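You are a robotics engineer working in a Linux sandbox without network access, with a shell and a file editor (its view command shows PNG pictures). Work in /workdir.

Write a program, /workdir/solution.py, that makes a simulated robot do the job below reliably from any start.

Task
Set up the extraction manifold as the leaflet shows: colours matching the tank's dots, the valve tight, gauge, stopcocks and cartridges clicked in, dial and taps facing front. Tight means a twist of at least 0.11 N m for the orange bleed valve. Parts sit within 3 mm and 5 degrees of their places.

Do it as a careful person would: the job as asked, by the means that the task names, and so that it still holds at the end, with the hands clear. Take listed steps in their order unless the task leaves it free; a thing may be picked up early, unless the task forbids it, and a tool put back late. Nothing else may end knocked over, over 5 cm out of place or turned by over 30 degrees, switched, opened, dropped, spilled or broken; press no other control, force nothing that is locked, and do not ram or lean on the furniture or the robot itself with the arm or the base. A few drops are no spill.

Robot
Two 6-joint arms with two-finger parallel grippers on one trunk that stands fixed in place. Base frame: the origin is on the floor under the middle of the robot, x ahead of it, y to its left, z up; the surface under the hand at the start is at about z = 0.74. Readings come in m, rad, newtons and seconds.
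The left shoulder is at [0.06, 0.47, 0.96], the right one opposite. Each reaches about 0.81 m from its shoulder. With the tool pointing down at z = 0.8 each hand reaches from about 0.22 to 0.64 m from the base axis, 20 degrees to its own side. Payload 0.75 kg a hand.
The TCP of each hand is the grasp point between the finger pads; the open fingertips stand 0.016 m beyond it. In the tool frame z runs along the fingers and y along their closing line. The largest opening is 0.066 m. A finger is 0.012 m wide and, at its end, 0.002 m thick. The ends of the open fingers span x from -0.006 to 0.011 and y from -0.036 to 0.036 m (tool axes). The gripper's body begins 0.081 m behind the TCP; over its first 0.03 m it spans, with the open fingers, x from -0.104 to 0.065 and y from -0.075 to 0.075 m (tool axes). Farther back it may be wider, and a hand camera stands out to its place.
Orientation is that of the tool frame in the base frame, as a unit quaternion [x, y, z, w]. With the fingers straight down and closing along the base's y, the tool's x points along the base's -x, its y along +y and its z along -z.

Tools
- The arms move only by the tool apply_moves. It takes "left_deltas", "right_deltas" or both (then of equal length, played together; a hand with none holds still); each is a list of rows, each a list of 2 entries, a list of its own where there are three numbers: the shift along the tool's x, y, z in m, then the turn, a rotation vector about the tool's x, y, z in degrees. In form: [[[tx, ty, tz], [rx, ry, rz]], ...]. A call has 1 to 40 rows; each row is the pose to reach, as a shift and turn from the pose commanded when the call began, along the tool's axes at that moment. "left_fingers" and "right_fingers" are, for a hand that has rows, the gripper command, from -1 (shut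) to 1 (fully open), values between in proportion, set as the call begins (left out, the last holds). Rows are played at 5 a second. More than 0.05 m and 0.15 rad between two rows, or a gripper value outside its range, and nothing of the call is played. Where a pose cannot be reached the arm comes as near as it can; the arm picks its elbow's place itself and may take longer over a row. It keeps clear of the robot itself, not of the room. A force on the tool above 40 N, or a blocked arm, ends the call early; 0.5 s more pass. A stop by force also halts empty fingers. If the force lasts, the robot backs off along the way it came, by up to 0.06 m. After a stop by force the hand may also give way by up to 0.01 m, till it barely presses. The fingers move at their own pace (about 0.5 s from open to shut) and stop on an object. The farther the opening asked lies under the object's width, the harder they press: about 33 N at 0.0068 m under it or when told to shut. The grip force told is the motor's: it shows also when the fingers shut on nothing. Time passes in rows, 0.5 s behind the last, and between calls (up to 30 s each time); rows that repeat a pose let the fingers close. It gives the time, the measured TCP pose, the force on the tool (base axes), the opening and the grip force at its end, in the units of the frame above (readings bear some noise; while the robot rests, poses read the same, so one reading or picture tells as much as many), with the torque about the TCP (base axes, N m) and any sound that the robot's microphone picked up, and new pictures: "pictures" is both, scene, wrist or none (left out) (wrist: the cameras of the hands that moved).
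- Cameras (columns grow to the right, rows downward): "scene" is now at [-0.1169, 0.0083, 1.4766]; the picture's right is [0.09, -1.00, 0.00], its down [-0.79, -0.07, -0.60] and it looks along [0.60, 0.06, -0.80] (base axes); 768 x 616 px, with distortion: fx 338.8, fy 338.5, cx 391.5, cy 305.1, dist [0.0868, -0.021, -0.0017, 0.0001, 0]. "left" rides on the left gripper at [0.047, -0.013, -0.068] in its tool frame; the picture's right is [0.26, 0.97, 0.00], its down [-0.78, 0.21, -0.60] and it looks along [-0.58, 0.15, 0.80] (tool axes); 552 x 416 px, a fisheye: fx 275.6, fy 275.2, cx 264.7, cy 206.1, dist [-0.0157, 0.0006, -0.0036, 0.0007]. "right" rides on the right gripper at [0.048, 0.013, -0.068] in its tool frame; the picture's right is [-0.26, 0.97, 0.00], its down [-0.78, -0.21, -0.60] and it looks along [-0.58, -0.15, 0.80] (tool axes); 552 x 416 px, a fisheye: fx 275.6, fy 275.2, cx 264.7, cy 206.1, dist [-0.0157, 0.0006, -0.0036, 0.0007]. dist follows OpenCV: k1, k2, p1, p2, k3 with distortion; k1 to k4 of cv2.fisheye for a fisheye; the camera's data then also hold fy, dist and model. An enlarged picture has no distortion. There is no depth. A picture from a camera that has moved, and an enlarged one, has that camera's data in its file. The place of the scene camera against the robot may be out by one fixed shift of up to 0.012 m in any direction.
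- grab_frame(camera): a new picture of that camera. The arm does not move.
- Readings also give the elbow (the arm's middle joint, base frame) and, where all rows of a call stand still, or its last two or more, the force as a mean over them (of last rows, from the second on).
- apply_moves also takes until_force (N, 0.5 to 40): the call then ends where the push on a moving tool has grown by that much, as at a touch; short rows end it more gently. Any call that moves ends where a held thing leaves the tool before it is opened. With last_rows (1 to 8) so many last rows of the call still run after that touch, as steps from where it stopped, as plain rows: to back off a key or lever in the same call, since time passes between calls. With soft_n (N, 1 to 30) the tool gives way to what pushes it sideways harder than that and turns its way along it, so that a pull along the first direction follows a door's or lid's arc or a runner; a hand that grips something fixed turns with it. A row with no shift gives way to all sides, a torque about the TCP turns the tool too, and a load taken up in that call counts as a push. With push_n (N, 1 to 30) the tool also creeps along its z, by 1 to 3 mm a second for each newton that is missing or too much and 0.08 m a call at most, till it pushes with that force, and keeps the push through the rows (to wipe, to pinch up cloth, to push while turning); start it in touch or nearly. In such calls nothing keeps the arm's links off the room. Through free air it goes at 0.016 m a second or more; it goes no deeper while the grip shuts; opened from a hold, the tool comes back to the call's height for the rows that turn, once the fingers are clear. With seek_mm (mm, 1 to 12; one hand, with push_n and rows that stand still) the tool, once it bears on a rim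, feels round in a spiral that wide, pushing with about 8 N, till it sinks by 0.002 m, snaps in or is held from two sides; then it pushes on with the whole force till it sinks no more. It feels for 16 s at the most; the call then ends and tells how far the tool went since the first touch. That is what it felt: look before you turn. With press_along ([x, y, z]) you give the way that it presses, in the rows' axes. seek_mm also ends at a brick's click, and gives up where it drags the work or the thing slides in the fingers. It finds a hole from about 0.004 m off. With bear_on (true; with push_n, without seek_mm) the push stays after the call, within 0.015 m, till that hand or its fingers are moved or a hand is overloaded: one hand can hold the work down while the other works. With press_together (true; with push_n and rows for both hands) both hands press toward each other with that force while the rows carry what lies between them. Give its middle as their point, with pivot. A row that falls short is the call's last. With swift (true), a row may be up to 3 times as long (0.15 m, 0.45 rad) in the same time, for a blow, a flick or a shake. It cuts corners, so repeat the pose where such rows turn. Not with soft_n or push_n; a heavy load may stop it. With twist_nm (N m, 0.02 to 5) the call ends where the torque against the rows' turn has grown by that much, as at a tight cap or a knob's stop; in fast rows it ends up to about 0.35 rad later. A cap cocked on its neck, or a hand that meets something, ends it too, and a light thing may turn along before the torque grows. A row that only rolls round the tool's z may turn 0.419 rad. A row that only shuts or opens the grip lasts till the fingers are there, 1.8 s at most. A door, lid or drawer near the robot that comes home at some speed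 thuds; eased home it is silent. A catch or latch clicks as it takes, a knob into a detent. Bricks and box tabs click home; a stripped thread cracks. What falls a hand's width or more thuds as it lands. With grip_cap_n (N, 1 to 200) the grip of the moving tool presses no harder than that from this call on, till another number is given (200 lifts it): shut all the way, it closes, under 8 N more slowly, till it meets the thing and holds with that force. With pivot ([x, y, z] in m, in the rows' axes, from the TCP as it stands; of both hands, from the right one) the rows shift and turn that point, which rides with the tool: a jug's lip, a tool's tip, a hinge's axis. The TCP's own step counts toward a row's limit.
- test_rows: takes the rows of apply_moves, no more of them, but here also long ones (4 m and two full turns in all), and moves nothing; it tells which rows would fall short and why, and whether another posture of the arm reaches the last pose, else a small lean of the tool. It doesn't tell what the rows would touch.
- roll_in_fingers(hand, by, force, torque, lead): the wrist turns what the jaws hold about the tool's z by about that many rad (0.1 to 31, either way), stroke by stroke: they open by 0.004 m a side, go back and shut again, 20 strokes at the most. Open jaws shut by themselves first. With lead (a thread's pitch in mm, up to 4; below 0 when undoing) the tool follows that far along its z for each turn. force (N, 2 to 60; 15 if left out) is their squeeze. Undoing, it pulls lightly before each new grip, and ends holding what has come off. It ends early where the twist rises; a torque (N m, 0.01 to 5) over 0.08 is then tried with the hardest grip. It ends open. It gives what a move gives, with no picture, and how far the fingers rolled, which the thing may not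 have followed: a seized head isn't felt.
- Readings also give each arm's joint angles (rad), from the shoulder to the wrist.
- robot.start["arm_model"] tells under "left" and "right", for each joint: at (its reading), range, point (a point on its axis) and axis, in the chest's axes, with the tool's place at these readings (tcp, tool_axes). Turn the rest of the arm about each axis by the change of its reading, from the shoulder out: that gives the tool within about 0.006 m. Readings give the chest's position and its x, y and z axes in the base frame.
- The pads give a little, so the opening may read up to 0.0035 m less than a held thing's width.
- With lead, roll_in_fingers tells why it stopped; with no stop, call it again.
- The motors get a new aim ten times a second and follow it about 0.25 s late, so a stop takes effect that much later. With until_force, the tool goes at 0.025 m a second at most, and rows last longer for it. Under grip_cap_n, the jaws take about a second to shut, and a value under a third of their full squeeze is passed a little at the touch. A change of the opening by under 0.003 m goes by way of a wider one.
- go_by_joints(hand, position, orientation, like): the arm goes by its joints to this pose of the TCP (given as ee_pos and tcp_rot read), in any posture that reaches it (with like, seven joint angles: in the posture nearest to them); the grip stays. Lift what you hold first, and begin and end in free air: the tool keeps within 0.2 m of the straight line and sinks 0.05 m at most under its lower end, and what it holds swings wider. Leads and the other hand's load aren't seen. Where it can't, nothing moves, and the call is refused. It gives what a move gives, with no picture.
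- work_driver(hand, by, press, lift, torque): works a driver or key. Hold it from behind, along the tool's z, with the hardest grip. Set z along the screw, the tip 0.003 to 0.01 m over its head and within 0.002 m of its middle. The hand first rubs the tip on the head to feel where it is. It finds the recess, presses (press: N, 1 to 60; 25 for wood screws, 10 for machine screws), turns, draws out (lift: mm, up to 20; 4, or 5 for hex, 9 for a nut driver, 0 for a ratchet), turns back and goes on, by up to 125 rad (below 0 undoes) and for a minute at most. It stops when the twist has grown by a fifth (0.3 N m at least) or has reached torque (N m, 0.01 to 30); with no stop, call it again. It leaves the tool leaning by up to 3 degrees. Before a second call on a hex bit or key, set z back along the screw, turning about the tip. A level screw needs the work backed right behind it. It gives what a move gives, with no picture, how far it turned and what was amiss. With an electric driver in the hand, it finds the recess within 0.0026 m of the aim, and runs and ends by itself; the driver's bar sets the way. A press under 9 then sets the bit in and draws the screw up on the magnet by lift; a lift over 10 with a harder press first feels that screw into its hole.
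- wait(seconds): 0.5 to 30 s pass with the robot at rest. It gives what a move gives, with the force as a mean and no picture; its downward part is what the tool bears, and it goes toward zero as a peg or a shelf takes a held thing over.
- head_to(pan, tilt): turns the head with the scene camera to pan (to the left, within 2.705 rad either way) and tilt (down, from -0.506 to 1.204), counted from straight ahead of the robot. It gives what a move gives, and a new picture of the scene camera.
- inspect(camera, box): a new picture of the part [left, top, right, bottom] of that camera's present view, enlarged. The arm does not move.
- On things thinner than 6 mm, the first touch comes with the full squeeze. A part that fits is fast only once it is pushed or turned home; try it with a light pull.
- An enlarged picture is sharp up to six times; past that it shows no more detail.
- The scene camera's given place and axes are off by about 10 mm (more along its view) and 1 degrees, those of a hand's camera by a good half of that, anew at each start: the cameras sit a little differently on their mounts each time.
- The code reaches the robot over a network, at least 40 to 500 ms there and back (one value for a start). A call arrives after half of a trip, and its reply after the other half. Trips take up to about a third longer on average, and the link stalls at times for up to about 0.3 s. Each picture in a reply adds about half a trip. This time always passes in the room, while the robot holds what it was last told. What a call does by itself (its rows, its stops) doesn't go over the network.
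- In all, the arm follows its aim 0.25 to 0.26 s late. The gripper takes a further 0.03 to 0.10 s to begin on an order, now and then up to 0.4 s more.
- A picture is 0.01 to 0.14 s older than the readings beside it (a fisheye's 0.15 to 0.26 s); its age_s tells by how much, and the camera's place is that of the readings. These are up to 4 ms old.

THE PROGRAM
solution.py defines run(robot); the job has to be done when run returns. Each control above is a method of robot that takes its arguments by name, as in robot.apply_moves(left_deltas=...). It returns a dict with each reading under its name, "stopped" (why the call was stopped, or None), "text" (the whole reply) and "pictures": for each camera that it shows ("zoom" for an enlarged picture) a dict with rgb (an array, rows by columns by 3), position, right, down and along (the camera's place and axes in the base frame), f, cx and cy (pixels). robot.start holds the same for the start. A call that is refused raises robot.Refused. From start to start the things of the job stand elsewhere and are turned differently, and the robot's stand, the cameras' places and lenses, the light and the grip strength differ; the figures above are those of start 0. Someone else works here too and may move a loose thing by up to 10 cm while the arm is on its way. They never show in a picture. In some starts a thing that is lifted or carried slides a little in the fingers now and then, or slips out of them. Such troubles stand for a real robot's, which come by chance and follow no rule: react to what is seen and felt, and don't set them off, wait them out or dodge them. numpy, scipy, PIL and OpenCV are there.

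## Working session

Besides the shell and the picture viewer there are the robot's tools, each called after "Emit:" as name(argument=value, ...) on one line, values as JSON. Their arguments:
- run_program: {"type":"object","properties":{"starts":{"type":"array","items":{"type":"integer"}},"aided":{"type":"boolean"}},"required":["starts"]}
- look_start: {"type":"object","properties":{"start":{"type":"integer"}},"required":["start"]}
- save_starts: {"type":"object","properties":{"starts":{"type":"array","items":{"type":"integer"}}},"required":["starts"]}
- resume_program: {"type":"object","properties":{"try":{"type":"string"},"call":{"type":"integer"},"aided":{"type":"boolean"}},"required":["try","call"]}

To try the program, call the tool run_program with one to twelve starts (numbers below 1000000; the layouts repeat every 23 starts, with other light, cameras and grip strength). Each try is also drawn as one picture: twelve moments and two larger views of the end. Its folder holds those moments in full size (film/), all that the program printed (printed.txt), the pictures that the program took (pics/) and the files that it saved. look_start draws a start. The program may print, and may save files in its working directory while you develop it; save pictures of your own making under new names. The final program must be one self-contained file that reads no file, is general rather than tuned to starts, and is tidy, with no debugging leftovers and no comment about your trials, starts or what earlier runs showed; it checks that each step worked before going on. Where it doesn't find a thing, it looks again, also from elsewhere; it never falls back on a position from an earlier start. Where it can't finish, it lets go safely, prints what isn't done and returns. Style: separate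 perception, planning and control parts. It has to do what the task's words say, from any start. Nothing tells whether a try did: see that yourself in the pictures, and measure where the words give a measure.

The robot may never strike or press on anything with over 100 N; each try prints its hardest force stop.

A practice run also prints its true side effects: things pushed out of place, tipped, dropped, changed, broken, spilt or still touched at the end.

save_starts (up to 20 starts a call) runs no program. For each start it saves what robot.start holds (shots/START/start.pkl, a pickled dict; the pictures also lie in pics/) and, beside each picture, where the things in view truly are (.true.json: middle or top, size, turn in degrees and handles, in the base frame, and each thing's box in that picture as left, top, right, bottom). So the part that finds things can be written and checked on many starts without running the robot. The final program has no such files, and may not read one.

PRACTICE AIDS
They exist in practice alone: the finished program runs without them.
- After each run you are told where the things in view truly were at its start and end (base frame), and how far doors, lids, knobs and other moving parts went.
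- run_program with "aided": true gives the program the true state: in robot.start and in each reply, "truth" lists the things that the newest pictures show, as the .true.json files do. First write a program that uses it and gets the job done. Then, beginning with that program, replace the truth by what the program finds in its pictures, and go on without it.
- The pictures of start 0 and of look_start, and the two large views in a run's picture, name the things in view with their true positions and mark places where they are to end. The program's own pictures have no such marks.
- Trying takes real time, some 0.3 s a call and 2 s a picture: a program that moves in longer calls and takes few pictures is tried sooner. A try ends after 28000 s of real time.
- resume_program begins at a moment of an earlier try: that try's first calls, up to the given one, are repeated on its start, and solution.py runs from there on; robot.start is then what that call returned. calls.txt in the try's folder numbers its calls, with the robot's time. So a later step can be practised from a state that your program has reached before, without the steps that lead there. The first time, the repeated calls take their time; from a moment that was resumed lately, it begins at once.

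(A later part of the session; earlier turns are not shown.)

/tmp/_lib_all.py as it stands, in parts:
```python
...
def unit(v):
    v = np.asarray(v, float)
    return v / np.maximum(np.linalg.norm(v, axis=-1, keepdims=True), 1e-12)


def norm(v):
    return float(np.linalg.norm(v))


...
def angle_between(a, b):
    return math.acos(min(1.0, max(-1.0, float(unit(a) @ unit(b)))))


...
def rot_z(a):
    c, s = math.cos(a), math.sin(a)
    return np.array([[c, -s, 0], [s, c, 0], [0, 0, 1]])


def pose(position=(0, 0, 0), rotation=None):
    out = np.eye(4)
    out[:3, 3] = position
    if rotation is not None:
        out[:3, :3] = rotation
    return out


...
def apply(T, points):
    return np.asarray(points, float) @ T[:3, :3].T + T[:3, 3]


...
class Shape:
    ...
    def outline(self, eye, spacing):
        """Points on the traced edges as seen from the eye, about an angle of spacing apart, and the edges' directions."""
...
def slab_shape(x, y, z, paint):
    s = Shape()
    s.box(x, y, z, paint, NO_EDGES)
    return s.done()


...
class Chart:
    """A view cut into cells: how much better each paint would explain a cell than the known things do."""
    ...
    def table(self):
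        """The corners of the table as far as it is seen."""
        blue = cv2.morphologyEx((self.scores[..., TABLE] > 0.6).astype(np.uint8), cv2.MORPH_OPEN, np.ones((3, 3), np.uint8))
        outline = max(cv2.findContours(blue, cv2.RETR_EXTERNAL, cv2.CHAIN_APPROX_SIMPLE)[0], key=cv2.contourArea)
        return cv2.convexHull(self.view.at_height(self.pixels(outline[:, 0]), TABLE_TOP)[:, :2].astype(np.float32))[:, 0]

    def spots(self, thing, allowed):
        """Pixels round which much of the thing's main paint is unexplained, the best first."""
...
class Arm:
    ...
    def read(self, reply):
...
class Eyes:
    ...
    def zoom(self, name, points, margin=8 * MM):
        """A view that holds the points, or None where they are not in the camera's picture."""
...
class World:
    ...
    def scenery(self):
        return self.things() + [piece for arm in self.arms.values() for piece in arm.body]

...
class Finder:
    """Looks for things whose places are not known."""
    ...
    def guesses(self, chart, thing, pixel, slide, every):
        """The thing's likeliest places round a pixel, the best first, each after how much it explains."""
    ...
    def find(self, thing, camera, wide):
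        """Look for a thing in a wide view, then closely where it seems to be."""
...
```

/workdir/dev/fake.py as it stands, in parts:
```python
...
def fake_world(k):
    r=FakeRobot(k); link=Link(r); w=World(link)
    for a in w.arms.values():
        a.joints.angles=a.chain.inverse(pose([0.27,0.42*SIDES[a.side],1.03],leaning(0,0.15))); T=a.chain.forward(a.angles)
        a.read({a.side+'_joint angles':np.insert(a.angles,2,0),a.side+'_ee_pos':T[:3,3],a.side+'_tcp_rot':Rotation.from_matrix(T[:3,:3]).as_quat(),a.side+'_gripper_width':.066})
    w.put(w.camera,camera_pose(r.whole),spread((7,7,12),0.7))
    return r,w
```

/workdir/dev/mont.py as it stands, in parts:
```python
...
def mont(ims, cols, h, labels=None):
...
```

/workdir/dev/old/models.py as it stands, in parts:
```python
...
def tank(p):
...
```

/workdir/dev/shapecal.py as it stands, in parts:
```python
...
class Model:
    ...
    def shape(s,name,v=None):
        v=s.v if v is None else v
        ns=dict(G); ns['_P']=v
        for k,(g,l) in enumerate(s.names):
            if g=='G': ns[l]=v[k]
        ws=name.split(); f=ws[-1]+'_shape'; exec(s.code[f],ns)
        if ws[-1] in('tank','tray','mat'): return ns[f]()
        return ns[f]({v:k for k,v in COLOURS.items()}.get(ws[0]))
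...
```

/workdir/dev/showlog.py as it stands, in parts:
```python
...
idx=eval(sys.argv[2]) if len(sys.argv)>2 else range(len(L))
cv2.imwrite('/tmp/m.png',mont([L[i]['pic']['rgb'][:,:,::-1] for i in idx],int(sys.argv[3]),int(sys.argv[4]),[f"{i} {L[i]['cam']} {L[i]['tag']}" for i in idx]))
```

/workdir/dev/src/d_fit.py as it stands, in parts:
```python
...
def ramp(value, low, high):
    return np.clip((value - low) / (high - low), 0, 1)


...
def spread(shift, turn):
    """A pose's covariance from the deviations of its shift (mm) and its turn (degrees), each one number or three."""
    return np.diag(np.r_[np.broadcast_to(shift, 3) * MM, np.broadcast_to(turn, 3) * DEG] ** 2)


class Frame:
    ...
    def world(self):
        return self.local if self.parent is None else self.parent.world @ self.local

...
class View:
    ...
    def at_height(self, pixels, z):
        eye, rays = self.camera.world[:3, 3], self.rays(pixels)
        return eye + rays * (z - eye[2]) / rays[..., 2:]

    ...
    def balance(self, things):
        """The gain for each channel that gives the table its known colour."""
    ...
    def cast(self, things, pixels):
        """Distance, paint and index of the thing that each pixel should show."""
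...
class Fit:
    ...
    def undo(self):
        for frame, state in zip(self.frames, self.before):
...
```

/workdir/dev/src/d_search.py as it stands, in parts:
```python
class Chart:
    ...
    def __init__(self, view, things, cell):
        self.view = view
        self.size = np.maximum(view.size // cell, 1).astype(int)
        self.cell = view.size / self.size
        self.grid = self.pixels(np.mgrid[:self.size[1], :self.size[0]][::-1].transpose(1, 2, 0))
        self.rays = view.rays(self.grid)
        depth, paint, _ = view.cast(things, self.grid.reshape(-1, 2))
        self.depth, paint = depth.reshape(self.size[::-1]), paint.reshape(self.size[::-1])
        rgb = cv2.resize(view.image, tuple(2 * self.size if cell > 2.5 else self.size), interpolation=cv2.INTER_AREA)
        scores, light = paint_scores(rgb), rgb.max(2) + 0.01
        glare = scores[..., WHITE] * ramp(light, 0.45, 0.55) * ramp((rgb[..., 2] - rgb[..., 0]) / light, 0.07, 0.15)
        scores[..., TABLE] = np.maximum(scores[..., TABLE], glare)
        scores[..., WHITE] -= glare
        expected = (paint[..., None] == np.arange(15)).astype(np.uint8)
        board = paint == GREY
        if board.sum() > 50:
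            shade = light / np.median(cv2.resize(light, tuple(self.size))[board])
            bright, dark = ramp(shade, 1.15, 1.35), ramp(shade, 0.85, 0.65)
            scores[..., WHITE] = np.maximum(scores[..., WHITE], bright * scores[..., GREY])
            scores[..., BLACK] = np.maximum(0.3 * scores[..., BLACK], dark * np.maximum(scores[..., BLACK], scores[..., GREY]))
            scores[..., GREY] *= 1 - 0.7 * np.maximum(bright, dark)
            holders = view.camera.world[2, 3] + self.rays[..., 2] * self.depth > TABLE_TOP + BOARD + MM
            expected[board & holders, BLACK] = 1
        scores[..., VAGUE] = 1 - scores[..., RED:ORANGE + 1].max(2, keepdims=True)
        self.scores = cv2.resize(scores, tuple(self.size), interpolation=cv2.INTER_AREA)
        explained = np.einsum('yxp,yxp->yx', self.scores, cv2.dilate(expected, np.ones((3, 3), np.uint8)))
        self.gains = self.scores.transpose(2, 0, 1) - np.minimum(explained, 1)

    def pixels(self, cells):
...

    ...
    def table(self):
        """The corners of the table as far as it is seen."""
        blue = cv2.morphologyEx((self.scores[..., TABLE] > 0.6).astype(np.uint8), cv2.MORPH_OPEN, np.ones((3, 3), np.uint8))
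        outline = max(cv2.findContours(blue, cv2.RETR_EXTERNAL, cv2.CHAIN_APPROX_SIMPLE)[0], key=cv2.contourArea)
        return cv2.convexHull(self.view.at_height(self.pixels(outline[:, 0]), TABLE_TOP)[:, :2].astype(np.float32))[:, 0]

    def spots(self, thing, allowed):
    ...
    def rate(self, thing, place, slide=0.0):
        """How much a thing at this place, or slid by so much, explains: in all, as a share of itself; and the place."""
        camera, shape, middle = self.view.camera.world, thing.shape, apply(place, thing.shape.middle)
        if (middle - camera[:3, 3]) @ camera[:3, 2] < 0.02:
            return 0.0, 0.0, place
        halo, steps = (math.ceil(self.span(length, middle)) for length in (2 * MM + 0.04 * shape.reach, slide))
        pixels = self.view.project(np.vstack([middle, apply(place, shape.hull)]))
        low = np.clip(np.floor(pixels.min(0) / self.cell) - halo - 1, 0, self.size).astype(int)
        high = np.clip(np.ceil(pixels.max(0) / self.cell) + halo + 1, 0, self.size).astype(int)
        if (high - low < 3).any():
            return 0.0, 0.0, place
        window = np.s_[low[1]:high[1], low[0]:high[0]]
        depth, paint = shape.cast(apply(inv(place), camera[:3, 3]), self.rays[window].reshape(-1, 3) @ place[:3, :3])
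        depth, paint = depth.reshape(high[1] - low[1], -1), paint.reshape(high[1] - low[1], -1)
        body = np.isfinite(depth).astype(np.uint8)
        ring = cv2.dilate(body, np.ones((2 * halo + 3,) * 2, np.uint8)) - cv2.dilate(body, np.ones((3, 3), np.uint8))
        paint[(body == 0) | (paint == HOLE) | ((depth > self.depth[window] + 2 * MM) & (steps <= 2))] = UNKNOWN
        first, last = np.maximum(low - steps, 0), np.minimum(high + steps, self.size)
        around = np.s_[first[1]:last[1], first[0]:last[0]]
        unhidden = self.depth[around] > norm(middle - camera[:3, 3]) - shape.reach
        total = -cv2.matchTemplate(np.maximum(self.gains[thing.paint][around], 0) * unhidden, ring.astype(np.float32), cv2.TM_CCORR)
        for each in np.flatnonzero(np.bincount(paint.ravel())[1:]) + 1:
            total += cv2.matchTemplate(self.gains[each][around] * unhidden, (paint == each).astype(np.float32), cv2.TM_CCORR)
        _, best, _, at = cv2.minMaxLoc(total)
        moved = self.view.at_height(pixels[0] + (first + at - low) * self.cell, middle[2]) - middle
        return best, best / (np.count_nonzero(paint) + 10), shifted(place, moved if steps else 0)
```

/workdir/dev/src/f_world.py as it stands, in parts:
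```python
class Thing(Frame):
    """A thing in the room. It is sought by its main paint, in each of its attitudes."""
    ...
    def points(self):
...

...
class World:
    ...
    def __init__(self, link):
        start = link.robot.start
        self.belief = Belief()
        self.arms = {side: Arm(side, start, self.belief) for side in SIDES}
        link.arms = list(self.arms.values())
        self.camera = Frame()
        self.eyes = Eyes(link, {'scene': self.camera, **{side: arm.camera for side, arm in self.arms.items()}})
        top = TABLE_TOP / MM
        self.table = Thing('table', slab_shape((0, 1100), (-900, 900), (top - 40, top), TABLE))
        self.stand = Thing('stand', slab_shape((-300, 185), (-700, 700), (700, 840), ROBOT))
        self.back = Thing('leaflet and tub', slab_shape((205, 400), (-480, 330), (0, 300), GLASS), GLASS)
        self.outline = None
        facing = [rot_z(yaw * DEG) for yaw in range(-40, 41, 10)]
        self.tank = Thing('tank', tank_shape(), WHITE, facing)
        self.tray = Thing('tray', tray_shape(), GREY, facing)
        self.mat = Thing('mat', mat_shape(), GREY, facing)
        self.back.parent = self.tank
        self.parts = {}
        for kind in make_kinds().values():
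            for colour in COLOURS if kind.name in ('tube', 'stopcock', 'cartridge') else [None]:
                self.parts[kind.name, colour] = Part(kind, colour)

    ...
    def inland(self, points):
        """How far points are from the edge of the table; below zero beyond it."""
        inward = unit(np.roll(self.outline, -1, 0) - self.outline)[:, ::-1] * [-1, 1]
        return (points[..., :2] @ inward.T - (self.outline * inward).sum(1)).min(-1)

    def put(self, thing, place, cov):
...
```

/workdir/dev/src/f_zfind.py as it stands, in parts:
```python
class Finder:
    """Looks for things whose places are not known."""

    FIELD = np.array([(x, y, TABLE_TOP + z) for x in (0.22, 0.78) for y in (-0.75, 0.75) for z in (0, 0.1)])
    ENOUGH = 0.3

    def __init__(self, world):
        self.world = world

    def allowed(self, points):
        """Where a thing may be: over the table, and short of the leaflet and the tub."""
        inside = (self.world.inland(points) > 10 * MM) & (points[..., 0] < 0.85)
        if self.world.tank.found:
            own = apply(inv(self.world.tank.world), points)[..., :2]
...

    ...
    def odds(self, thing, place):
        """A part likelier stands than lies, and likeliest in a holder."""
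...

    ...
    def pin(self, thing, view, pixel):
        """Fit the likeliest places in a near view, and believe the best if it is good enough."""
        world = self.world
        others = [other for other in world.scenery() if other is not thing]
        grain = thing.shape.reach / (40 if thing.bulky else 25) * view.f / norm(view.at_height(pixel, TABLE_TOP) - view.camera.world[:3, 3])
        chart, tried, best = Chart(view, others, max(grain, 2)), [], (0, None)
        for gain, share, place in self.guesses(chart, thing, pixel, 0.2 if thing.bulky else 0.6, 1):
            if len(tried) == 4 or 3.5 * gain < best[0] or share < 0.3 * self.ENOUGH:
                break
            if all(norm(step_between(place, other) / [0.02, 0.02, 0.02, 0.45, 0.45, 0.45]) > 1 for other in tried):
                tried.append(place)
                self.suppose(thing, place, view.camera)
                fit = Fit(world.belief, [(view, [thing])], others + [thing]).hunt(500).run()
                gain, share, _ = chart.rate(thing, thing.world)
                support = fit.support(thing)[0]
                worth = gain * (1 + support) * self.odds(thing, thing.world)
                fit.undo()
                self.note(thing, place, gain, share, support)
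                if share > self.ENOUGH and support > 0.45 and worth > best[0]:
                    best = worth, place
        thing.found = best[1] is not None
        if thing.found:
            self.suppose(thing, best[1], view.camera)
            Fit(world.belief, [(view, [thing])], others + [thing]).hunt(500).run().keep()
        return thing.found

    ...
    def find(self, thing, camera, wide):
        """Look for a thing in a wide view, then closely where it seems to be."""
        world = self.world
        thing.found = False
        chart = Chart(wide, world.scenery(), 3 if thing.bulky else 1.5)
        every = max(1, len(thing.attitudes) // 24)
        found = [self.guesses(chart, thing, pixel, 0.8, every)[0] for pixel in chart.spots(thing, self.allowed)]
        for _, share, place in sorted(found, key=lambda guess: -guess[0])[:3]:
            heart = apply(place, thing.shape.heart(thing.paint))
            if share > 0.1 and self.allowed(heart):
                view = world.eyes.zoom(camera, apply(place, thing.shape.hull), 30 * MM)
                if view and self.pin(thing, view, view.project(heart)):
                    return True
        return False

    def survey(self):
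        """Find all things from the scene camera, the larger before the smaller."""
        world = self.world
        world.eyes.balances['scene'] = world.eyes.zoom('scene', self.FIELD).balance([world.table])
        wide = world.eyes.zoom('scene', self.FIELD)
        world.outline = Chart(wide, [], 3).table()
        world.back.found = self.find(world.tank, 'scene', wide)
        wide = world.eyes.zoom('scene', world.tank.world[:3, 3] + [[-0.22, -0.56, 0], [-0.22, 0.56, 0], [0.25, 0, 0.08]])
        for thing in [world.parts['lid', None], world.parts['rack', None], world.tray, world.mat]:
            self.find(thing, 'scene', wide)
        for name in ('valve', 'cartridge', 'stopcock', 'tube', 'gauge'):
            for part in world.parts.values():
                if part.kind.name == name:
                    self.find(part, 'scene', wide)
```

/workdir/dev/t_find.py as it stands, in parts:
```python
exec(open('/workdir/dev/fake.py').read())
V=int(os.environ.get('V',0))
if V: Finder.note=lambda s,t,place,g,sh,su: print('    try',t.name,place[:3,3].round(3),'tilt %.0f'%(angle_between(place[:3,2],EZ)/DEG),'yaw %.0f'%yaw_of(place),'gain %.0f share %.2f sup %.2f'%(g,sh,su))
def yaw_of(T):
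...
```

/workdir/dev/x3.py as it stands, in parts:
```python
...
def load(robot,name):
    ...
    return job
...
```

```bash
cd /workdir; export OPENBLAS_NUM_THREADS=1; cat > /tmp/a.py <<'E'
exec(open('/workdir/dev/fake.py').read())
Finder.note=lambda s,t,place,g,sh,su: print('    try',t.name,place[:3,3].round(3),'tilt %.0f'%(angle_between(place[:3,2],EZ)/DEG),'gain %.0f share %.2f sup %.2f'%(g,sh,su))
_pin=Finder.pin; fs=[]
def pin(s,thing,view,pixel):
    ok=_pin(s,thing,view,pixel); w=s.world
    others=[o for o in w.scenery() if o is not thing]; c=Chart(view,others,2 if not thing.bulky else 8)
    g=cv2.resize(c.gains[[WHITE,BLACK,thing.paint]].transpose(1,2,0)*127+127,tuple(view.size),interpolation=cv2.INTER_NEAREST)
    fs.append('/tmp/o%d.png'%len(fs)); cv2.imwrite(fs[-1],np.hstack([np.clip(view.image[:,:,::-1]*255,0,255),g]).astype(np.uint8)); return ok
Finder.pin=pin
st=pickle.load(open('/tmp/stats.pkl','rb'))
for k,nm in ((32,'tank'),(24,'lid'),(31,'lid'),(33,'gauge'),(2,'gauge')):
    r,w=fake_world(k); F=Finder(w); w.eyes.balances['scene']=w.eyes.zoom('scene',F.FIELD).balance([w.table]); v=w.eyes.zoom('scene',F.FIELD); w.outline=Chart(v,[],3).table()
    w.camera.state=st[k]['cam']; print(k,nm); T={t.name:t for t in [w.tank,w.tray]+list(w.parts.values())}
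    if nm!='tank':
        for n,t in T.items():
            if n=='tank' or nm=='gauge': w.put(t,st[k]['poses'][n],spread(1,1))
        v=w.eyes.zoom('scene', w.tank.world[:3, 3] + [[-0.22, -0.56, 0], [-0.22, 0.56, 0], [0.25, 0, 0.08]])
    print(st[k]['poses'][nm][:3,3]); t=T[nm]; t.found=False; c=Chart(v,w.scenery(),3 if t.bulky else 1.5)
    for p in c.spots(t,F.allowed): g=F.guesses(c,t,p,.8,max(1,len(t.attitudes)//24))[0]; print('  spot',g[2][:3,3].round(3),'%.0f %.2f'%g[:2])
    F.find(t,'scene',v)
mont('/tmp/m.png',3,230,fs[:12])
E
cat dev/mont.py | head -5; python /tmp/a.py 2>&1 | cut -c1-150
```

```text
#!/usr/bin/env python3
"""mont.py out cols height files... : montage"""
import sys, cv2, numpy as np, os
def mont(ims, cols, h, labels=None):
    out=[]
32 tank
[0.5346 0.0115 0.7406]
  spot [ 0.833 -0.153  0.74 ] 115 0.47
  spot [ 0.833 -0.167  0.74 ] 97 0.41
  spot [0.533 0.308 0.74 ] 90 0.24
  spot [0.536 0.306 0.74 ] 81 0.20
  spot [ 0.832 -0.017  0.74 ] 93 0.40
  spot [0.858 0.129 0.74 ] 78 0.39
  spot [0.538 0.01  0.74 ] 197 0.50
  spot [0.538 0.008 0.74 ] 186 0.48
  spot [ 0.538 -0.15   0.74 ] 15 0.04
    try tank [0.532 0.01  0.74 ] tilt 0 gain 169 share 0.21 sup 0.99
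    try tank [0.532 0.013 0.74 ] tilt 0 gain 167 share 0.21 sup 0.98
24 lid
[0.6418 0.2802 0.7458]
  spot [0.43 0.31 0.74] 548 0.57
  spot [0.43  0.311 0.74 ] 548 0.57
  spot [0.641 0.28  0.74 ] 447 0.68
  spot [0.641 0.281 0.74 ] 448 0.69
  spot [0.435 0.287 0.74 ] 501 0.52
  spot [ 0.483 -0.466  0.74 ] 58 0.07
  spot [0.429 0.296 0.74 ] 519 0.56
  spot [0.572 0.221 0.74 ] 263 0.39
    try lid [0.433 0.311 0.74 ] tilt 0 gain 1026 share 0.50 sup 0.12
    try lid [0.433 0.311 0.74 ] tilt 0 gain 1048 share 0.51 sup 0.13
    try lid [0.43  0.307 0.74 ] tilt 0 gain 971 share 0.45 sup 0.08
    try lid [0.43  0.307 0.74 ] tilt 0 gain 930 share 0.44 sup 0.09
    try lid [0.433 0.311 0.74 ] tilt 0 gain 1094 share 0.53 sup 0.13
    try lid [0.433 0.311 0.74 ] tilt 0 gain 1084 share 0.52 sup 0.12
    try lid [0.43  0.308 0.74 ] tilt 0 gain 953 share 0.44 sup 0.08
    try lid [0.43  0.308 0.74 ] tilt 0 gain 970 share 0.45 sup 0.09
    try lid [0.433 0.312 0.74 ] tilt 0 gain 1061 share 0.51 sup 0.14
    try lid [0.433 0.312 0.74 ] tilt 0 gain 1057 share 0.51 sup 0.13
    try lid [0.429 0.305 0.74 ] tilt 0 gain 659 share 0.27 sup 0.03
    try lid [0.429 0.305 0.74 ] tilt 0 gain 663 share 0.27 sup 0.05
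31 lid
[0.6287 0.2753 0.7479]
  spot [0.636 0.278 0.74 ] 457 0.69
  spot [0.421 0.181 0.74 ] 569 0.59
  spot [0.422 0.294 0.74 ] 538 0.55
  spot [0.421 0.181 0.74 ] 569 0.59
  spot [0.636 0.278 0.74 ] 453 0.70
  spot [ 0.767 -0.149  0.74 ] 296 0.56
  spot [0.471 0.366 0.74 ] 491 0.55
  spot [0.422 0.293 0.74 ] 542 0.56
  spot [0.422 0.294 0.74 ] 536 0.55
  spot [ 0.767 -0.149  0.74 ] 297 0.56
    try lid [0.425 0.178 0.74 ] tilt 0 gain 982 share 0.45 sup 0.05
    try lid [0.425 0.178 0.74 ] tilt 0 gain 949 share 0.43 sup 0.08
    try lid [0.421 0.175 0.74 ] tilt 0 gain 489 share 0.21 sup 0.03
    try lid [0.421 0.175 0.74 ] tilt 0 gain 443 share 0.19 sup 0.06
    try lid [0.425 0.178 0.74 ] tilt 0 gain 965 share 0.48 sup 0.08
    try lid [0.425 0.178 0.74 ] tilt 0 gain 937 share 0.42 sup 0.08
    try lid [0.421 0.175 0.74 ] tilt 0 gain 709 share 0.32 sup 0.06
    try lid [0.421 0.175 0.74 ] tilt 0 gain 467 share 0.20 sup 0.06
    try lid [0.422 0.293 0.74 ] tilt 0 gain 571 share 0.22 sup 0.04
    try lid [0.422 0.293 0.74 ] tilt 0 gain 670 share 0.25 sup 0.03
    try lid [0.422 0.293 0.74 ] tilt 0 gain 964 share 0.43 sup 0.03
    try lid [0.422 0.293 0.74 ] tilt 0 gain 878 share 0.42 sup 0.03
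33 gauge
[ 0.4643 -0.4244  0.7499]
  spot [ 0.688 -0.708  0.751] 115 0.58
  spot [ 0.816 -0.663  0.74 ] 131 0.55
  spot [ 0.627 -0.691  0.751] 97 0.56
  spot [0.473 0.216 0.74 ] 62 0.22
  spot [0.476 0.267 0.74 ] 65 0.23
  spot [ 0.797 -0.662  0.74 ] 90 0.37
  spot [ 0.466 -0.424  0.749] 32 0.11
  spot [ 0.64  -0.686  0.744] 120 0.54
  spot [0.473 0.216 0.74 ] 62 0.22
  spot [0.476 0.266 0.74 ] 65 0.23
2 gauge
[ 0.479 -0.457  0.744]
  spot [ 0.612 -0.502  0.74 ] 115 0.41
  spot [ 0.821 -0.523  0.751] 127 0.63
  spot [ 0.624 -0.503  0.74 ] 143 0.51
  spot [ 0.564 -0.535  0.744] 159 0.54
  spot [ 0.756 -0.54   0.744] 137 0.59
  spot [ 0.798 -0.496  0.744] 147 0.66
  spot [ 0.479 -0.423  0.74 ] 61 0.29
  spot [0.476 0.423 0.74 ] 74 0.26
  spot [0.547 0.424 0.74 ] 62 0.24
  spot [ 0.623 -0.503  0.74 ] 143 0.51
Traceback (most recent call last):
  File "/tmp/a.py", line 21, in <module>
    mont('/tmp/m.png',3,230,fs[:12])
    ~~~~^^^^^^^^^^^^^^^^^^^^^^^^^^^^
  File "/workdir/dev/mont.py", line 7, in mont
    s=h/im.shape[0]
        ^^^^^^^^
AttributeError: 'str' object has no attribute 'shape'
```

```bash
cd /workdir; export OPENBLAS_NUM_THREADS=1; python - <<'E'
p='dev/src/d_search.py'; s=open(p).read()
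s=s.replace("""        scores[..., TABLE] = np.maximum(scores[..., TABLE], glare)
""","""        scores[..., TABLE] = np.maximum(scores[..., TABLE], glare) * ramp(light, 0.24, 0.33)
""")
s=s.replace("""        self.gains = self.scores.transpose(2, 0, 1) - np.minimum(explained, 1)
""","""        rim = np.ones((2 * math.ceil(0.02 * view.f / self.cell[0]) + 1,) * 2, np.uint8)
        explained += self.scores[..., ROBOT] * cv2.dilate(expected[..., ROBOT], rim)
        self.gains = (self.scores.transpose(2, 0, 1) - np.minimum(explained, 1)) * np.isfinite(self.depth)
""")
s=s.replace("""        \"\"\"The corners of the table as far as it is seen.\"\"\"""","""        \"\"\"The pose and the half sides of the table as far as it is seen.\"\"\"""")
s=s.replace("""        return cv2.convexHull(self.view.at_height(self.pixels(outline[:, 0]), TABLE_TOP)[:, :2].astype(np.float32))[:, 0]
""","""        points = self.view.at_height(self.pixels(outline[:, 0]), TABLE_TOP)
        middle, sides, turn = cv2.minAreaRect((points[:, :2] / MM).astype(np.float32))
        return pose(np.r_[np.multiply(middle, MM), TABLE_TOP], rot_z(turn * DEG)), np.divide(sides, 2)
""")
s=s.replace("""        for each in np.flatnonzero(np.bincount(paint.ravel())[1:]) + 1:
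            total += cv2.matchTemplate(self.gains[each][around] * unhidden, (paint == each).astype(np.float32), cv2.TM_CCORR)
""","""        areas = np.bincount(paint.ravel(), minlength=15) * (np.arange(15) != UNKNOWN)
        weights = np.where(np.isin(np.arange(15), list(COLOURS)) & thing.bulky, 4.0, 1.0)
        for each in np.flatnonzero(areas):
            mask = (paint == each).astype(np.float32)
            total += weights[each] * cv2.matchTemplate(self.gains[each][around] * unhidden, mask, cv2.TM_CCORR)
""").replace("best / (np.count_nonzero(paint) + 10)","best / (areas @ weights + 10)")
open(p,'w').write(s)
p='dev/src/f_world.py'; s=open(p).read()
s=s.replace("        self.outline = None\n","")
s=s.replace("""        top = TABLE_TOP / MM
        self.table = Thing('table', slab_shape((0, 1100), (-900, 900), (top - 40, top), TABLE))
""","""        self.table = Thing('table', slab_shape((0, 1100), (-900, 900), (-40, 0), TABLE))
        self.table.state = pose(EZ * TABLE_TOP)
""")
s=s.replace("""        inward = unit(np.roll(self.outline, -1, 0) - self.outline)[:, ::-1] * [-1, 1]
        return (points[..., :2] @ inward.T - (self.outline * inward).sum(1)).min(-1)
""","""        return (self.table.shape.high - np.abs(apply(inv(self.table.world), points)))[..., :2].min(-1)
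""")
open(p,'w').write(s)
p='dev/src/f_zfind.py'; s=open(p).read()
s=s.replace("""        world.outline = Chart(wide, [], 3).table()
""","""        world.table.state, (x, y) = Chart(wide, [], 3).table()
        world.table.shape = slab_shape((-x, x), (-y, y), (-40, 0), TABLE)
""")
s=s.replace("""                gain, share, _ = chart.rate(thing, thing.world)
                support = fit.support(thing)[0]
                worth = gain * (1 + support) * self.odds(thing, thing.world)
                fit.undo()
""","""                seen, odds, support = inv(view.camera.world) @ thing.world, self.odds(thing, thing.world), fit.support(thing)[0]
                fit.undo()
                gain, share, _ = chart.rate(thing, view.camera.world @ seen)
                worth = gain * (1 + support) * odds
""")
s=s.replace("""        for _, share, place in sorted(found, key=lambda guess: -guess[0])[:3]:
            heart = apply(place, thing.shape.heart(thing.paint))
            if share > 0.1 and self.allowed(heart):
""","""        tried = []
        for _, share, place in sorted(found, key=lambda guess: -guess[0] * guess[1] ** 2):
            heart = apply(place, thing.shape.heart(thing.paint))
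            new = all(norm(heart - other) > 0.5 * thing.shape.reach for other in tried)
            if new and len(tried) < 4 and share > 0.05 and self.allowed(heart):
                tried.append(heart)
""")
open(p,'w').write(s)
s=open('/tmp/a.py').read()
s=s.replace("w.outline=Chart(v,[],3).table()","w.table.state,(x,y)=Chart(v,[],3).table(); w.table.shape=slab_shape((-x,x),(-y,y),(-40,0),TABLE); print(x,y,w.table.state[:2].round(3).tolist())").replace("mont('/tmp/m.png',3,230,fs[:12])","cv2.imwrite('/tmp/m.png',mont([cv2.imread(f) for f in fs[:12]],3,230))").replace("((32,'tank'),(24,'lid'),(31,'lid'),(33,'gauge'),(2,'gauge'))","((33,'gauge'),(2,'gauge'),(4,'gauge'),(5,'gauge'),(34,'gauge'))")
open('/tmp/a.py','w').write(s)
E
python /tmp/a.py 2>&1 | cut -c1-150
```

```text
607.4388427734375 334.6543884277344 [[0.001, -1.0, 0.0, 0.613], [1.0, 0.001, 0.0, -0.058]]
33 gauge
[ 0.4643 -0.4244  0.7499]
  spot [0.473 0.216 0.74 ] 62 0.22
  spot [0.476 0.267 0.74 ] 65 0.23
  spot [ 0.466 -0.424  0.749] 32 0.11
  spot [0.473 0.216 0.74 ] 62 0.22
  spot [0.476 0.266 0.74 ] 65 0.23
  spot [0.418 0.202 0.749] 82 0.25
  spot [0.399 0.247 0.749] 81 0.24
  spot [0.536 0.175 0.74 ] 29 0.14
  spot [0.388 0.25  0.749] 95 0.27
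  spot [0.39  0.264 0.749] 94 0.27
    try gauge [0.41  0.334 0.749] tilt 90 gain 346 share 0.28 sup 0.08
    try gauge [0.429 0.31  0.749] tilt 90 gain 315 share 0.27 sup 0.07
    try gauge [0.429 0.288 0.749] tilt 90 gain 361 share 0.29 sup 0.09
    try gauge [0.41  0.264 0.749] tilt 90 gain 279 share 0.22 sup 0.08
    try gauge [0.417 0.202 0.749] tilt 90 gain 275 share 0.24 sup 0.13
    try gauge [0.398 0.246 0.749] tilt 90 gain 283 share 0.24 sup 0.14
    try gauge [0.413 0.232 0.749] tilt 90 gain 298 share 0.26 sup 0.14
    try gauge [0.38  0.252 0.749] tilt 90 gain 198 share 0.16 sup 0.08
    try gauge [0.476 0.263 0.74 ] tilt 0 gain 347 share 0.29 sup 0.07
    try gauge [0.476 0.245 0.74 ] tilt 0 gain 275 share 0.23 sup 0.04
    try gauge [0.492 0.304 0.744] tilt 63 gain 327 share 0.29 sup 0.03
    try gauge [0.473 0.249 0.74 ] tilt 0 gain 314 share 0.26 sup 0.07
    try gauge [0.473 0.217 0.74 ] tilt 0 gain 326 share 0.29 sup 0.05
    try gauge [0.476 0.238 0.74 ] tilt 0 gain 297 share 0.26 sup 0.00
    try gauge [0.472 0.211 0.74 ] tilt 0 gain 286 share 0.25 sup 0.03
    try gauge [0.489 0.186 0.744] tilt 63 gain 313 share 0.27 sup 0.05
611.9845581054688 345.3987121582031 [[0.012, -1.0, 0.0, 0.616], [1.0, 0.012, 0.0, 0.1]]
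2 gauge
[ 0.479 -0.457  0.744]
  spot [ 0.479 -0.423  0.74 ] 144 0.68
  spot [ 0.478 -0.423  0.74 ] 144 0.68
  spot [0.476 0.423 0.74 ] 74 0.26
  spot [0.547 0.424 0.74 ] 61 0.23
  spot [0.441 0.508 0.74 ] 70 0.22
  spot [0.547 0.425 0.74 ] 60 0.23
  spot [0.441 0.497 0.74 ] 67 0.21
  spot [0.47  0.423 0.74 ] 72 0.24
  spot [ 0.451 -0.172  0.75 ] -77 -0.44
  spot [0.441 0.508 0.74 ] 72 0.23
    try gauge [ 0.478 -0.424  0.74 ] tilt 0 gain 815 share 0.78 sup 0.68
    try gauge [ 0.512 -0.465  0.744] tilt 63 gain 783 share 0.78 sup 0.96
    try gauge [ 0.48  -0.423  0.74 ] tilt 0 gain 615 share 0.59 sup 0.37
    try gauge [ 0.476 -0.405  0.744] tilt 63 gain 710 share 0.61 sup 0.61
604.7440185546875 337.1796875 [[0.004, -1.0, 0.0, 0.616], [1.0, 0.004, 0.0, 0.023]]
4 gauge
[ 0.4839 -0.3729  0.75  ]
  spot [ 0.471 -0.363  0.75 ] 161 0.51
  spot [0.464 0.276 0.74 ] 57 0.19
  spot [0.452 0.29  0.74 ] 62 0.21
  spot [0.452 0.29  0.74 ] 62 0.21
  spot [0.378 0.337 0.74 ] 44 0.14
  spot [ 0.471 -0.361  0.75 ] 161 0.51
  spot [ 0.471 -0.363  0.75 ] 161 0.51
  spot [0.414 0.345 0.749] 69 0.20
  spot [0.414 0.331 0.749] 80 0.24
  spot [ 0.38  -0.366  0.749] -80 -0.23
    try gauge [ 0.474 -0.362  0.75 ] tilt 0 gain 563 share 0.43 sup 0.51
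    try gauge [ 0.482 -0.371  0.75 ] tilt 0 gain 613 share 0.47 sup 0.87
    try gauge [ 0.507 -0.414  0.76 ] tilt 90 gain 671 share 0.48 sup 0.22
    try gauge [ 0.472 -0.363  0.75 ] tilt 0 gain 411 share 0.40 sup 0.39
605.729736328125 314.84283447265625 [[0.014, -1.0, 0.0, 0.641], [1.0, 0.014, 0.0, -0.048]]
5 gauge
[ 0.5379 -0.4508  0.7497]
  spot [0.466 0.32  0.79 ] 26 0.07
  spot [0.509 0.292 0.74 ] 65 0.22
  spot [0.523 0.377 0.794] -68 -0.37
  spot [0.51  0.252 0.74 ] 66 0.22
  spot [0.512 0.319 0.74 ] 52 0.19
  spot [0.568 0.199 0.744] 84 0.30
  spot [0.482 0.177 0.749] 105 0.33
  spot [0.469 0.428 0.749] -50 -0.16
  spot [ 0.537 -0.491  0.754] -15 -0.04
  spot [ 0.586 -0.468  0.759] -2 -0.01
    try gauge [0.453 0.225 0.749] tilt 90 gain 228 share 0.19 sup 0.13
    try gauge [0.471 0.215 0.749] tilt 90 gain 233 share 0.20 sup 0.14
    try gauge [0.481 0.197 0.749] tilt 90 gain 247 share 0.23 sup 0.13
    try gauge [0.481 0.178 0.749] tilt 90 gain 287 share 0.26 sup 0.13
    try gauge [0.509 0.236 0.74 ] tilt 0 gain 310 share 0.25 sup 0.03
    try gauge [0.518 0.226 0.74 ] tilt 0 gain 271 share 0.23 sup 0.01
    try gauge [0.518 0.276 0.744] tilt 63 gain 257 share 0.22 sup 0.01
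    try gauge [0.536 0.208 0.744] tilt 63 gain 259 share 0.21 sup 0.01
    try gauge [0.508 0.253 0.74 ] tilt 0 gain 340 share 0.28 sup 0.06
    try gauge [0.515 0.293 0.744] tilt 63 gain 319 share 0.27 sup 0.03
    try gauge [0.534 0.226 0.744] tilt 63 gain 315 share 0.26 sup 0.01
    try gauge [0.51  0.252 0.74 ] tilt 0 gain 295 share 0.26 sup 0.06
    try gauge [0.509 0.287 0.74 ] tilt 0 gain 347 share 0.28 sup 0.04
    try gauge [0.517 0.319 0.744] tilt 63 gain 321 share 0.27 sup 0.06
    try gauge [0.535 0.259 0.744] tilt 63 gain 304 share 0.24 sup 0.04
    try gauge [0.511 0.281 0.74 ] tilt 0 gain 299 share 0.26 sup 0.08
614.786376953125 316.8857116699219 [[0.0, -1.0, 0.0, 0.631], [1.0, 0.0, 0.0, -0.093]]
34 gauge
[ 0.5274 -0.4774  0.7499]
  spot [0.594 0.366 0.751] 67 0.24
  spot [0.597 0.359 0.751] 66 0.24
  spot [0.584 0.229 0.74 ] 58 0.21
  spot [0.564 0.2   0.74 ] 119 0.44
  spot [ 0.559 -0.491  0.753] 17 0.09
  spot [0.571 0.178 0.74 ] 122 0.45
  spot [0.594 0.366 0.751] 67 0.24
  spot [0.466 0.181 0.749] 92 0.35
  spot [0.313 0.215 0.749] -38 -0.17
  spot [0.591 0.201 0.74 ] 86 0.32
    try gauge [0.563 0.172 0.74 ] tilt 0 gain 450 share 0.38 sup 0.00
    try gauge [0.62  0.143 0.749] tilt 90 gain 424 share 0.38 sup 0.05
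    try gauge [0.546 0.154 0.749] tilt 90 gain 442 share 0.42 sup 0.05
    try gauge [0.623 0.164 0.749] tilt 90 gain 434 share 0.39 sup 0.08
    try gauge [0.559 0.178 0.74 ] tilt 0 gain 445 share 0.38 sup 0.00
    try gauge [0.606 0.163 0.749] tilt 90 gain 432 share 0.37 sup 0.00
    try gauge [0.532 0.184 0.749] tilt 90 gain 430 share 0.38 sup 0.00
    try gauge [0.559 0.178 0.74 ] tilt 0 gain 390 share 0.35 sup 0.00
    try gauge [0.495 0.177 0.749] tilt 90 gain 344 share 0.31 sup 0.08
    try gauge [0.491 0.207 0.749] tilt 90 gain 326 share 0.30 sup 0.07
    try gauge [0.476 0.222 0.749] tilt 90 gain 308 share 0.30 sup 0.05
    try gauge [0.456 0.227 0.749] tilt 90 gain 337 share 0.28 sup 0.08
    try gauge [0.562 0.177 0.74 ] tilt 0 gain 469 share 0.38 sup 0.00
    try gauge [0.591 0.205 0.74 ] tilt 0 gain 428 share 0.36 sup 0.05
    try gauge [0.571 0.215 0.744] tilt 63 gain 449 share 0.36 sup 0.00
    try gauge [0.562 0.177 0.74 ] tilt 0 gain 405 share 0.34 sup 0.00
```

View /tmp/m.png

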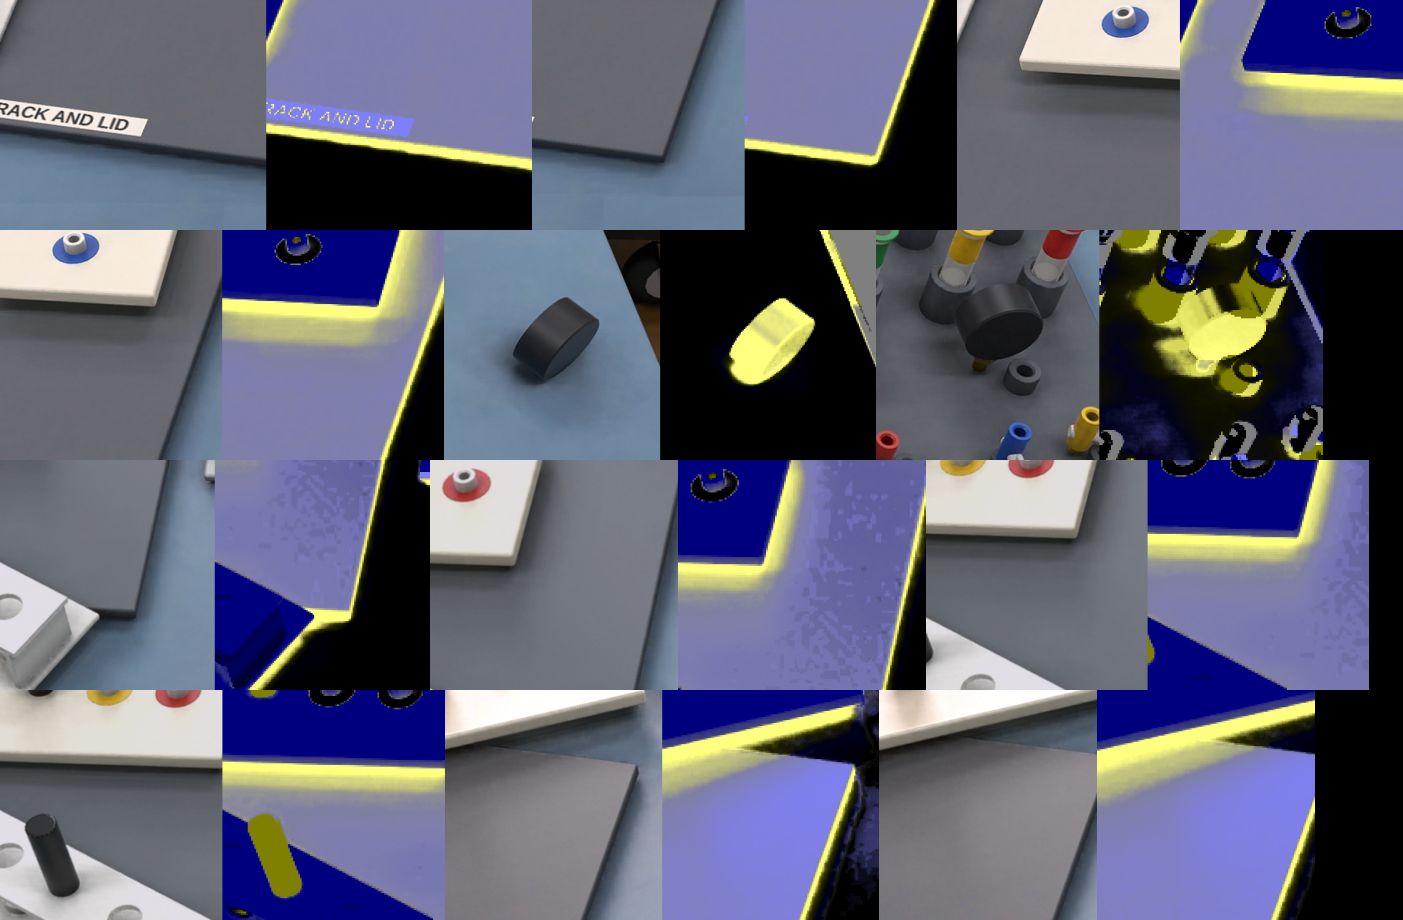

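```bash
cd /workdir; export OPENBLAS_NUM_THREADS=1; cat > /tmp/b.py <<'E'
exec(open('/workdir/dev/fake.py').read())
st=pickle.load(open('/tmp/stats.pkl','rb')); fs=[]
for k in (33,5,34,24,0,7):
    r,w=fake_world(k); F=Finder(w); w.eyes.balances['scene']=w.eyes.zoom('scene',F.FIELD).balance([w.table])
    w.camera.state=st[k]['cam']; T={t.name:t for t in [w.tank,w.tray]+list(w.parts.values())}
    for n,t in T.items(): w.put(t,st[k]['poses'][n],spread(1,1))
    t=T['gauge']; v=w.eyes.zoom('scene',t.points(),.02); t.found=False; c=Chart(v,w.scenery(),2)
    d,p,_=v.cast([t],c.grid.reshape(-1,2)); p=p.reshape(c.depth.shape); L=cv2.resize(v.image.max(2),tuple(c.size))
    print(k,'%.0f %.2f'%c.rate(t,t.world)[:2],[(int(q),int((p==q).sum()),round(float(c.gains[q][p==q].mean()),2),np.percentile(L[p==q],[20,50,80]).round(2).tolist()) for q in np.unique(p)])
    g=cv2.resize(c.gains[[WHITE,BLACK,BLACK]].transpose(1,2,0)*127+127,tuple(v.size),interpolation=cv2.INTER_NEAREST)
    fs.append(np.hstack([np.clip(v.image[:,:,::-1]*255,0,255),g]).astype(np.uint8))
cv2.imwrite('/tmp/m.png',mont(fs,3,260))
E
python /tmp/b.py 2>&1 | cut -c1-250
```

```text
33 513 0.22 [(0, 12695, -0.02, [0.33, 0.39, 0.53]), (6, 105, -0.92, [0.11, 0.16, 0.18]), (7, 1042, 0.36, [0.45, 0.53, 0.58]), (8, 1287, 0.16, [0.13, 0.24, 0.27])]
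5 413 0.20 [(0, 10906, -0.01, [0.33, 0.4, 0.59]), (6, 101, -0.02, [0.09, 0.13, 0.23]), (7, 1057, 0.3, [0.43, 0.49, 0.52]), (8, 931, 0.13, [0.15, 0.21, 0.28])]
34 374 0.14 [(0, 13588, -0.0, [0.31, 0.38, 0.55]), (6, 124, -0.91, [0.09, 0.12, 0.13]), (7, 1146, 0.17, [0.39, 0.48, 0.52]), (8, 1398, 0.2, [0.09, 0.17, 0.28])]
24 444 0.19 [(0, 12378, 0.01, [0.3, 0.37, 0.52]), (6, 103, -0.89, [0.13, 0.17, 0.19]), (7, 984, 0.36, [0.42, 0.5, 0.54]), (8, 1295, 0.09, [0.13, 0.23, 0.28])]
0 564 0.26 [(0, 12039, -0.02, [0.31, 0.38, 0.43]), (6, 76, -0.94, [0.13, 0.16, 0.18]), (7, 970, 0.33, [0.44, 0.52, 0.57]), (8, 1193, 0.22, [0.14, 0.22, 0.27])]
7 731 0.29 [(0, 13592, 0.01, [0.39, 0.46, 0.53]), (6, 83, -0.96, [0.12, 0.19, 0.2]), (7, 1069, 0.38, [0.51, 0.6, 0.65]), (8, 1385, 0.26, [0.15, 0.25, 0.32])]
```

View /tmp/m.png

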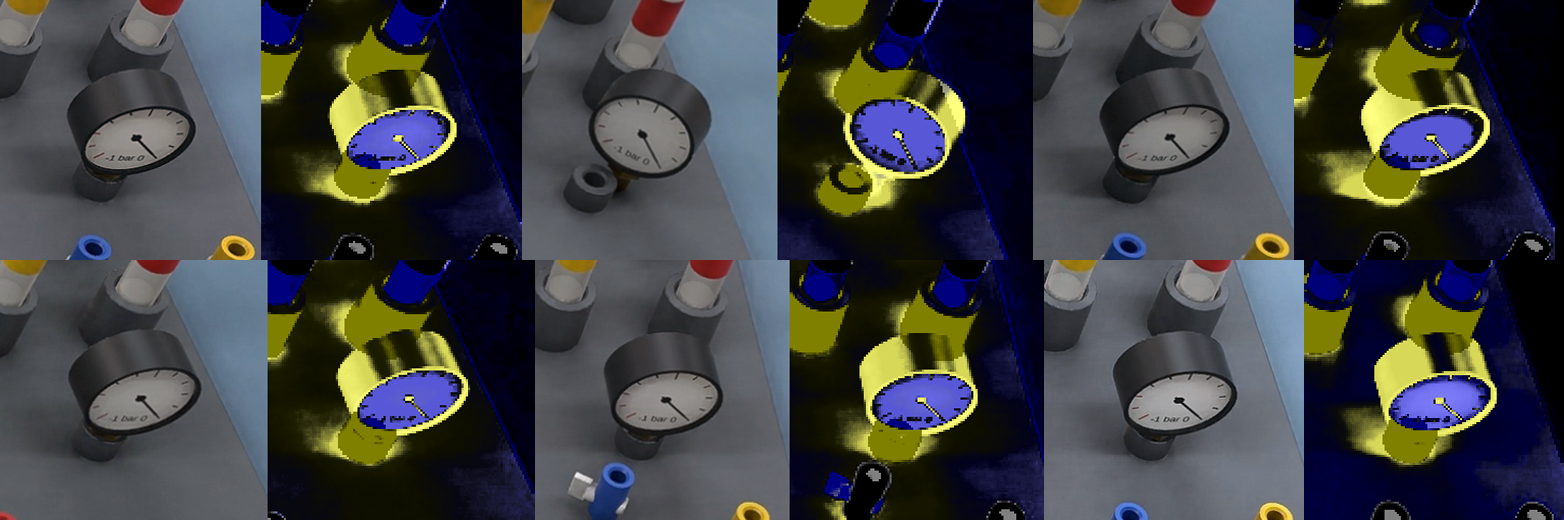

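```bash
cd /workdir; export OPENBLAS_NUM_THREADS=1; python - <<'E'
p='dev/src/d_search.py'; s=open(p).read()
s=s.replace("1 - 0.7 * np.maximum(bright, dark)","1 - 0.9 * np.maximum(bright, dark)").replace("ramp(shade, 1.15, 1.35), ramp(shade, 0.85, 0.65)","ramp(shade, 1.1, 1.28), ramp(shade, 0.88, 0.68)")
s=s.replace("""np.isfinite(self.depth)

""","""np.isfinite(self.depth)
        self.gains[BRASS] = np.maximum(self.gains[BRASS], self.scores[..., BLACK] - 1)

""")
open(p,'w').write(s)
p='dev/src/f_zfind.py'; s=open(p).read()
s=s.replace("share > self.ENOUGH and support > 0.45 and","share > 0.1 and support > 0.45 and share + support > 0.95 and").replace("share < 0.3 * self.ENOUGH","share < 0.03").replace("    ENOUGH = 0.3\n","")
s=s.replace("worth = gain * (1 + support) * odds","worth = gain * (0.5 + support) * odds").replace("3.5 * gain < best[0]","2.5 * gain < best[0]")
open(p,'w').write(s)
E
(timeout 400 python -u dev/t_find.py 0 24 2 3 4 5 > /tmp/a.txt 2>&1 &  timeout 400 python -u dev/t_find.py 29 7 31 32 33 34 > /tmp/b.txt 2>&1; wait); cat /tmp/a.txt /tmp/b.txt | cut -c1-170
```

```text
== 0 32s pics 22 bias [-7.  3.  0.] tank [0.48  0.062 0.74 ] tank 0.53/0.88 tray 0.85/0.80 mat 0.65/0.95 min share 0.42 sup 0.68
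   blue cartridge err [ 0. -0.  0.] tilt 86/88 dyaw 179 0.82/0.82
== 24 42s pics 22 bias [-8. 10.  0.] tank [ 0.526 -0.081  0.74 ] tank 0.65/0.90 tray 0.85/0.71 mat 0.82/0.85 min share 0.39 sup 0.73
== 2 48s pics 23 bias [ -2. -10.  -0.] tank [0.54  0.099 0.74 ] tank 0.68/0.98 tray 0.87/0.84 mat 0.94/0.96 min share 0.58 sup 0.73
   gauge err [-6. -0.  1.] tilt 61/63 dyaw -92 0.77/0.96
   valve err [1. 2. 1.] tilt 56/58 dyaw -42 0.94/0.73
== 3 44s pics 23 bias [ 9. 23.  0.] tank [ 0.488 -0.067  0.74 ] tank 0.68/0.98 tray 0.85/0.83 mat 0.91/0.88 min share 0.44 sup 0.70
   yellow stopcock err [ 2. -3. -1.] tilt 0/0 dyaw 0 0.80/0.87
== 4 43s pics 22 bias [36. 13. -1.] tank [0.569 0.025 0.741] tank 0.54/0.88 tray 0.84/0.76 mat 0.92/0.91 min share 0.53 sup 0.68
   rack err [37. 18. -3.] tilt 8/7 dyaw -0 0.84/0.98
   lid err [34. 14.  1.] tilt 1/0 dyaw -1 0.86/0.93
   blue cartridge err [ 1.  0. -0.] tilt 86/88 dyaw 179 0.70/0.68
== 5 49s pics 23 bias [17. -5.  0.] tank [ 0.606 -0.045  0.74 ] tank 0.61/0.86 tray 0.85/0.73 mat 0.68/0.86 min share 0.38 sup 0.52
   rack err [27. -1. -5.] tilt 1/0 dyaw -1 0.89/0.88
   lid err [26. -5. -2.] tilt 0/0 dyaw -0 0.86/0.97
   blue stopcock err [ 1.  1. -0.] tilt 91/90 dyaw 1 0.85/0.52
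== 29 33s pics 22 bias [ -1. -14.   0.] tank [0.488 0.046 0.74 ] tank 0.58/0.90 tray 0.86/0.73 mat 0.95/0.94 min share 0.47 sup 0.76
== 7 44s pics 23 bias [16.  7. -1.] tank [0.501 0.068 0.74 ] tank 0.60/0.98 tray 0.78/0.83 mat 0.77/0.99 min share 0.42 sup 0.63
   valve err [-1.  1.  0.] tilt 94/90 dyaw -177 0.86/0.63
== 31 46s pics 22 bias [-5. 11.  0.] tank [ 0.527 -0.03   0.74 ] tank 0.57/0.88 tray 0.85/0.65 mat 0.92/0.90 min share 0.35 sup 0.59
   red stopcock err [ 1. -2.  0.] tilt 91/90 dyaw -179 0.89/0.82
== 32 43s pics 22 bias [ 12. -21.  -1.] tank [ 0.551 -0.01   0.741] tank 0.65/0.99 tray 0.86/0.75 mat 0.95/0.95 min share 0.29 sup 0.68
   rack err [ 22. -16.  -1.] tilt 7/7 dyaw -2 0.93/0.91
   lid err [ 23. -21.  -0.] tilt 0/0 dyaw -1 0.86/0.93
   green stopcock err [-0.  3. -1.] tilt 89/90 dyaw 179 0.90/0.75
== 33 45s pics 23 bias [  1. -19.  -0.] tank [ 0.538 -0.058  0.741] tank 0.68/0.98 tray 0.85/0.80 mat 0.66/0.79 min share 0.40 sup 0.73
== 34 53s pics 26 bias [ 5. -7. -1.] tank [ 0.592 -0.096  0.741] tank 0.63/0.91 tray 0.82/0.64 mat 0.89/0.76 min share 0.47 sup 0.61
  MISSING gauge
```

```bash
cd /workdir; export OPENBLAS_NUM_THREADS=1; V=1 python dev/t_find.py 34 | grep gauge | cut -c1-150; cd /tmp; python /workdir/dev/mont.py /tmp/m.png 3 520 f2_0.png f7_0.png f5_0.png f31_0.png f32_0.png f4_0.png
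```

```text
    try gauge [ 0.547 -0.529  0.753] tilt 63 yaw 90 gain 448 share 0.32 sup 0.47
    try gauge [ 0.531 -0.481  0.749] tilt 0 yaw 0 gain 439 share 0.30 sup 0.62
    try gauge [ 0.563 -0.498  0.753] tilt 63 yaw 135 gain 137 share 0.12 sup 0.21
    try gauge [ 0.523 -0.463  0.749] tilt 0 yaw 45 gain 181 share 0.18 sup 0.22
    try gauge [ 0.533 -0.485  0.749] tilt 0 yaw 0 gain 452 share 0.30 sup 0.60
    try gauge [ 0.55  -0.531  0.753] tilt 63 yaw 90 gain 439 share 0.31 sup 0.44
    try gauge [ 0.548 -0.46   0.753] tilt 63 yaw -90 gain 345 share 0.22 sup 0.45
    try gauge [ 0.534 -0.486  0.749] tilt 0 yaw -30 gain 457 share 0.30 sup 0.59
    try gauge [0.647 0.356 0.759] tilt 90 yaw -150 gain 217 share 0.22 sup 0.23
    try gauge [0.652 0.337 0.759] tilt 90 yaw 180 gain 209 share 0.18 sup 0.28
    try gauge [0.647 0.317 0.759] tilt 90 yaw 150 gain 186 share 0.16 sup 0.31
    try gauge [0.633 0.371 0.759] tilt 90 yaw -120 gain 219 share 0.21 sup 0.25
  MISSING gauge
```

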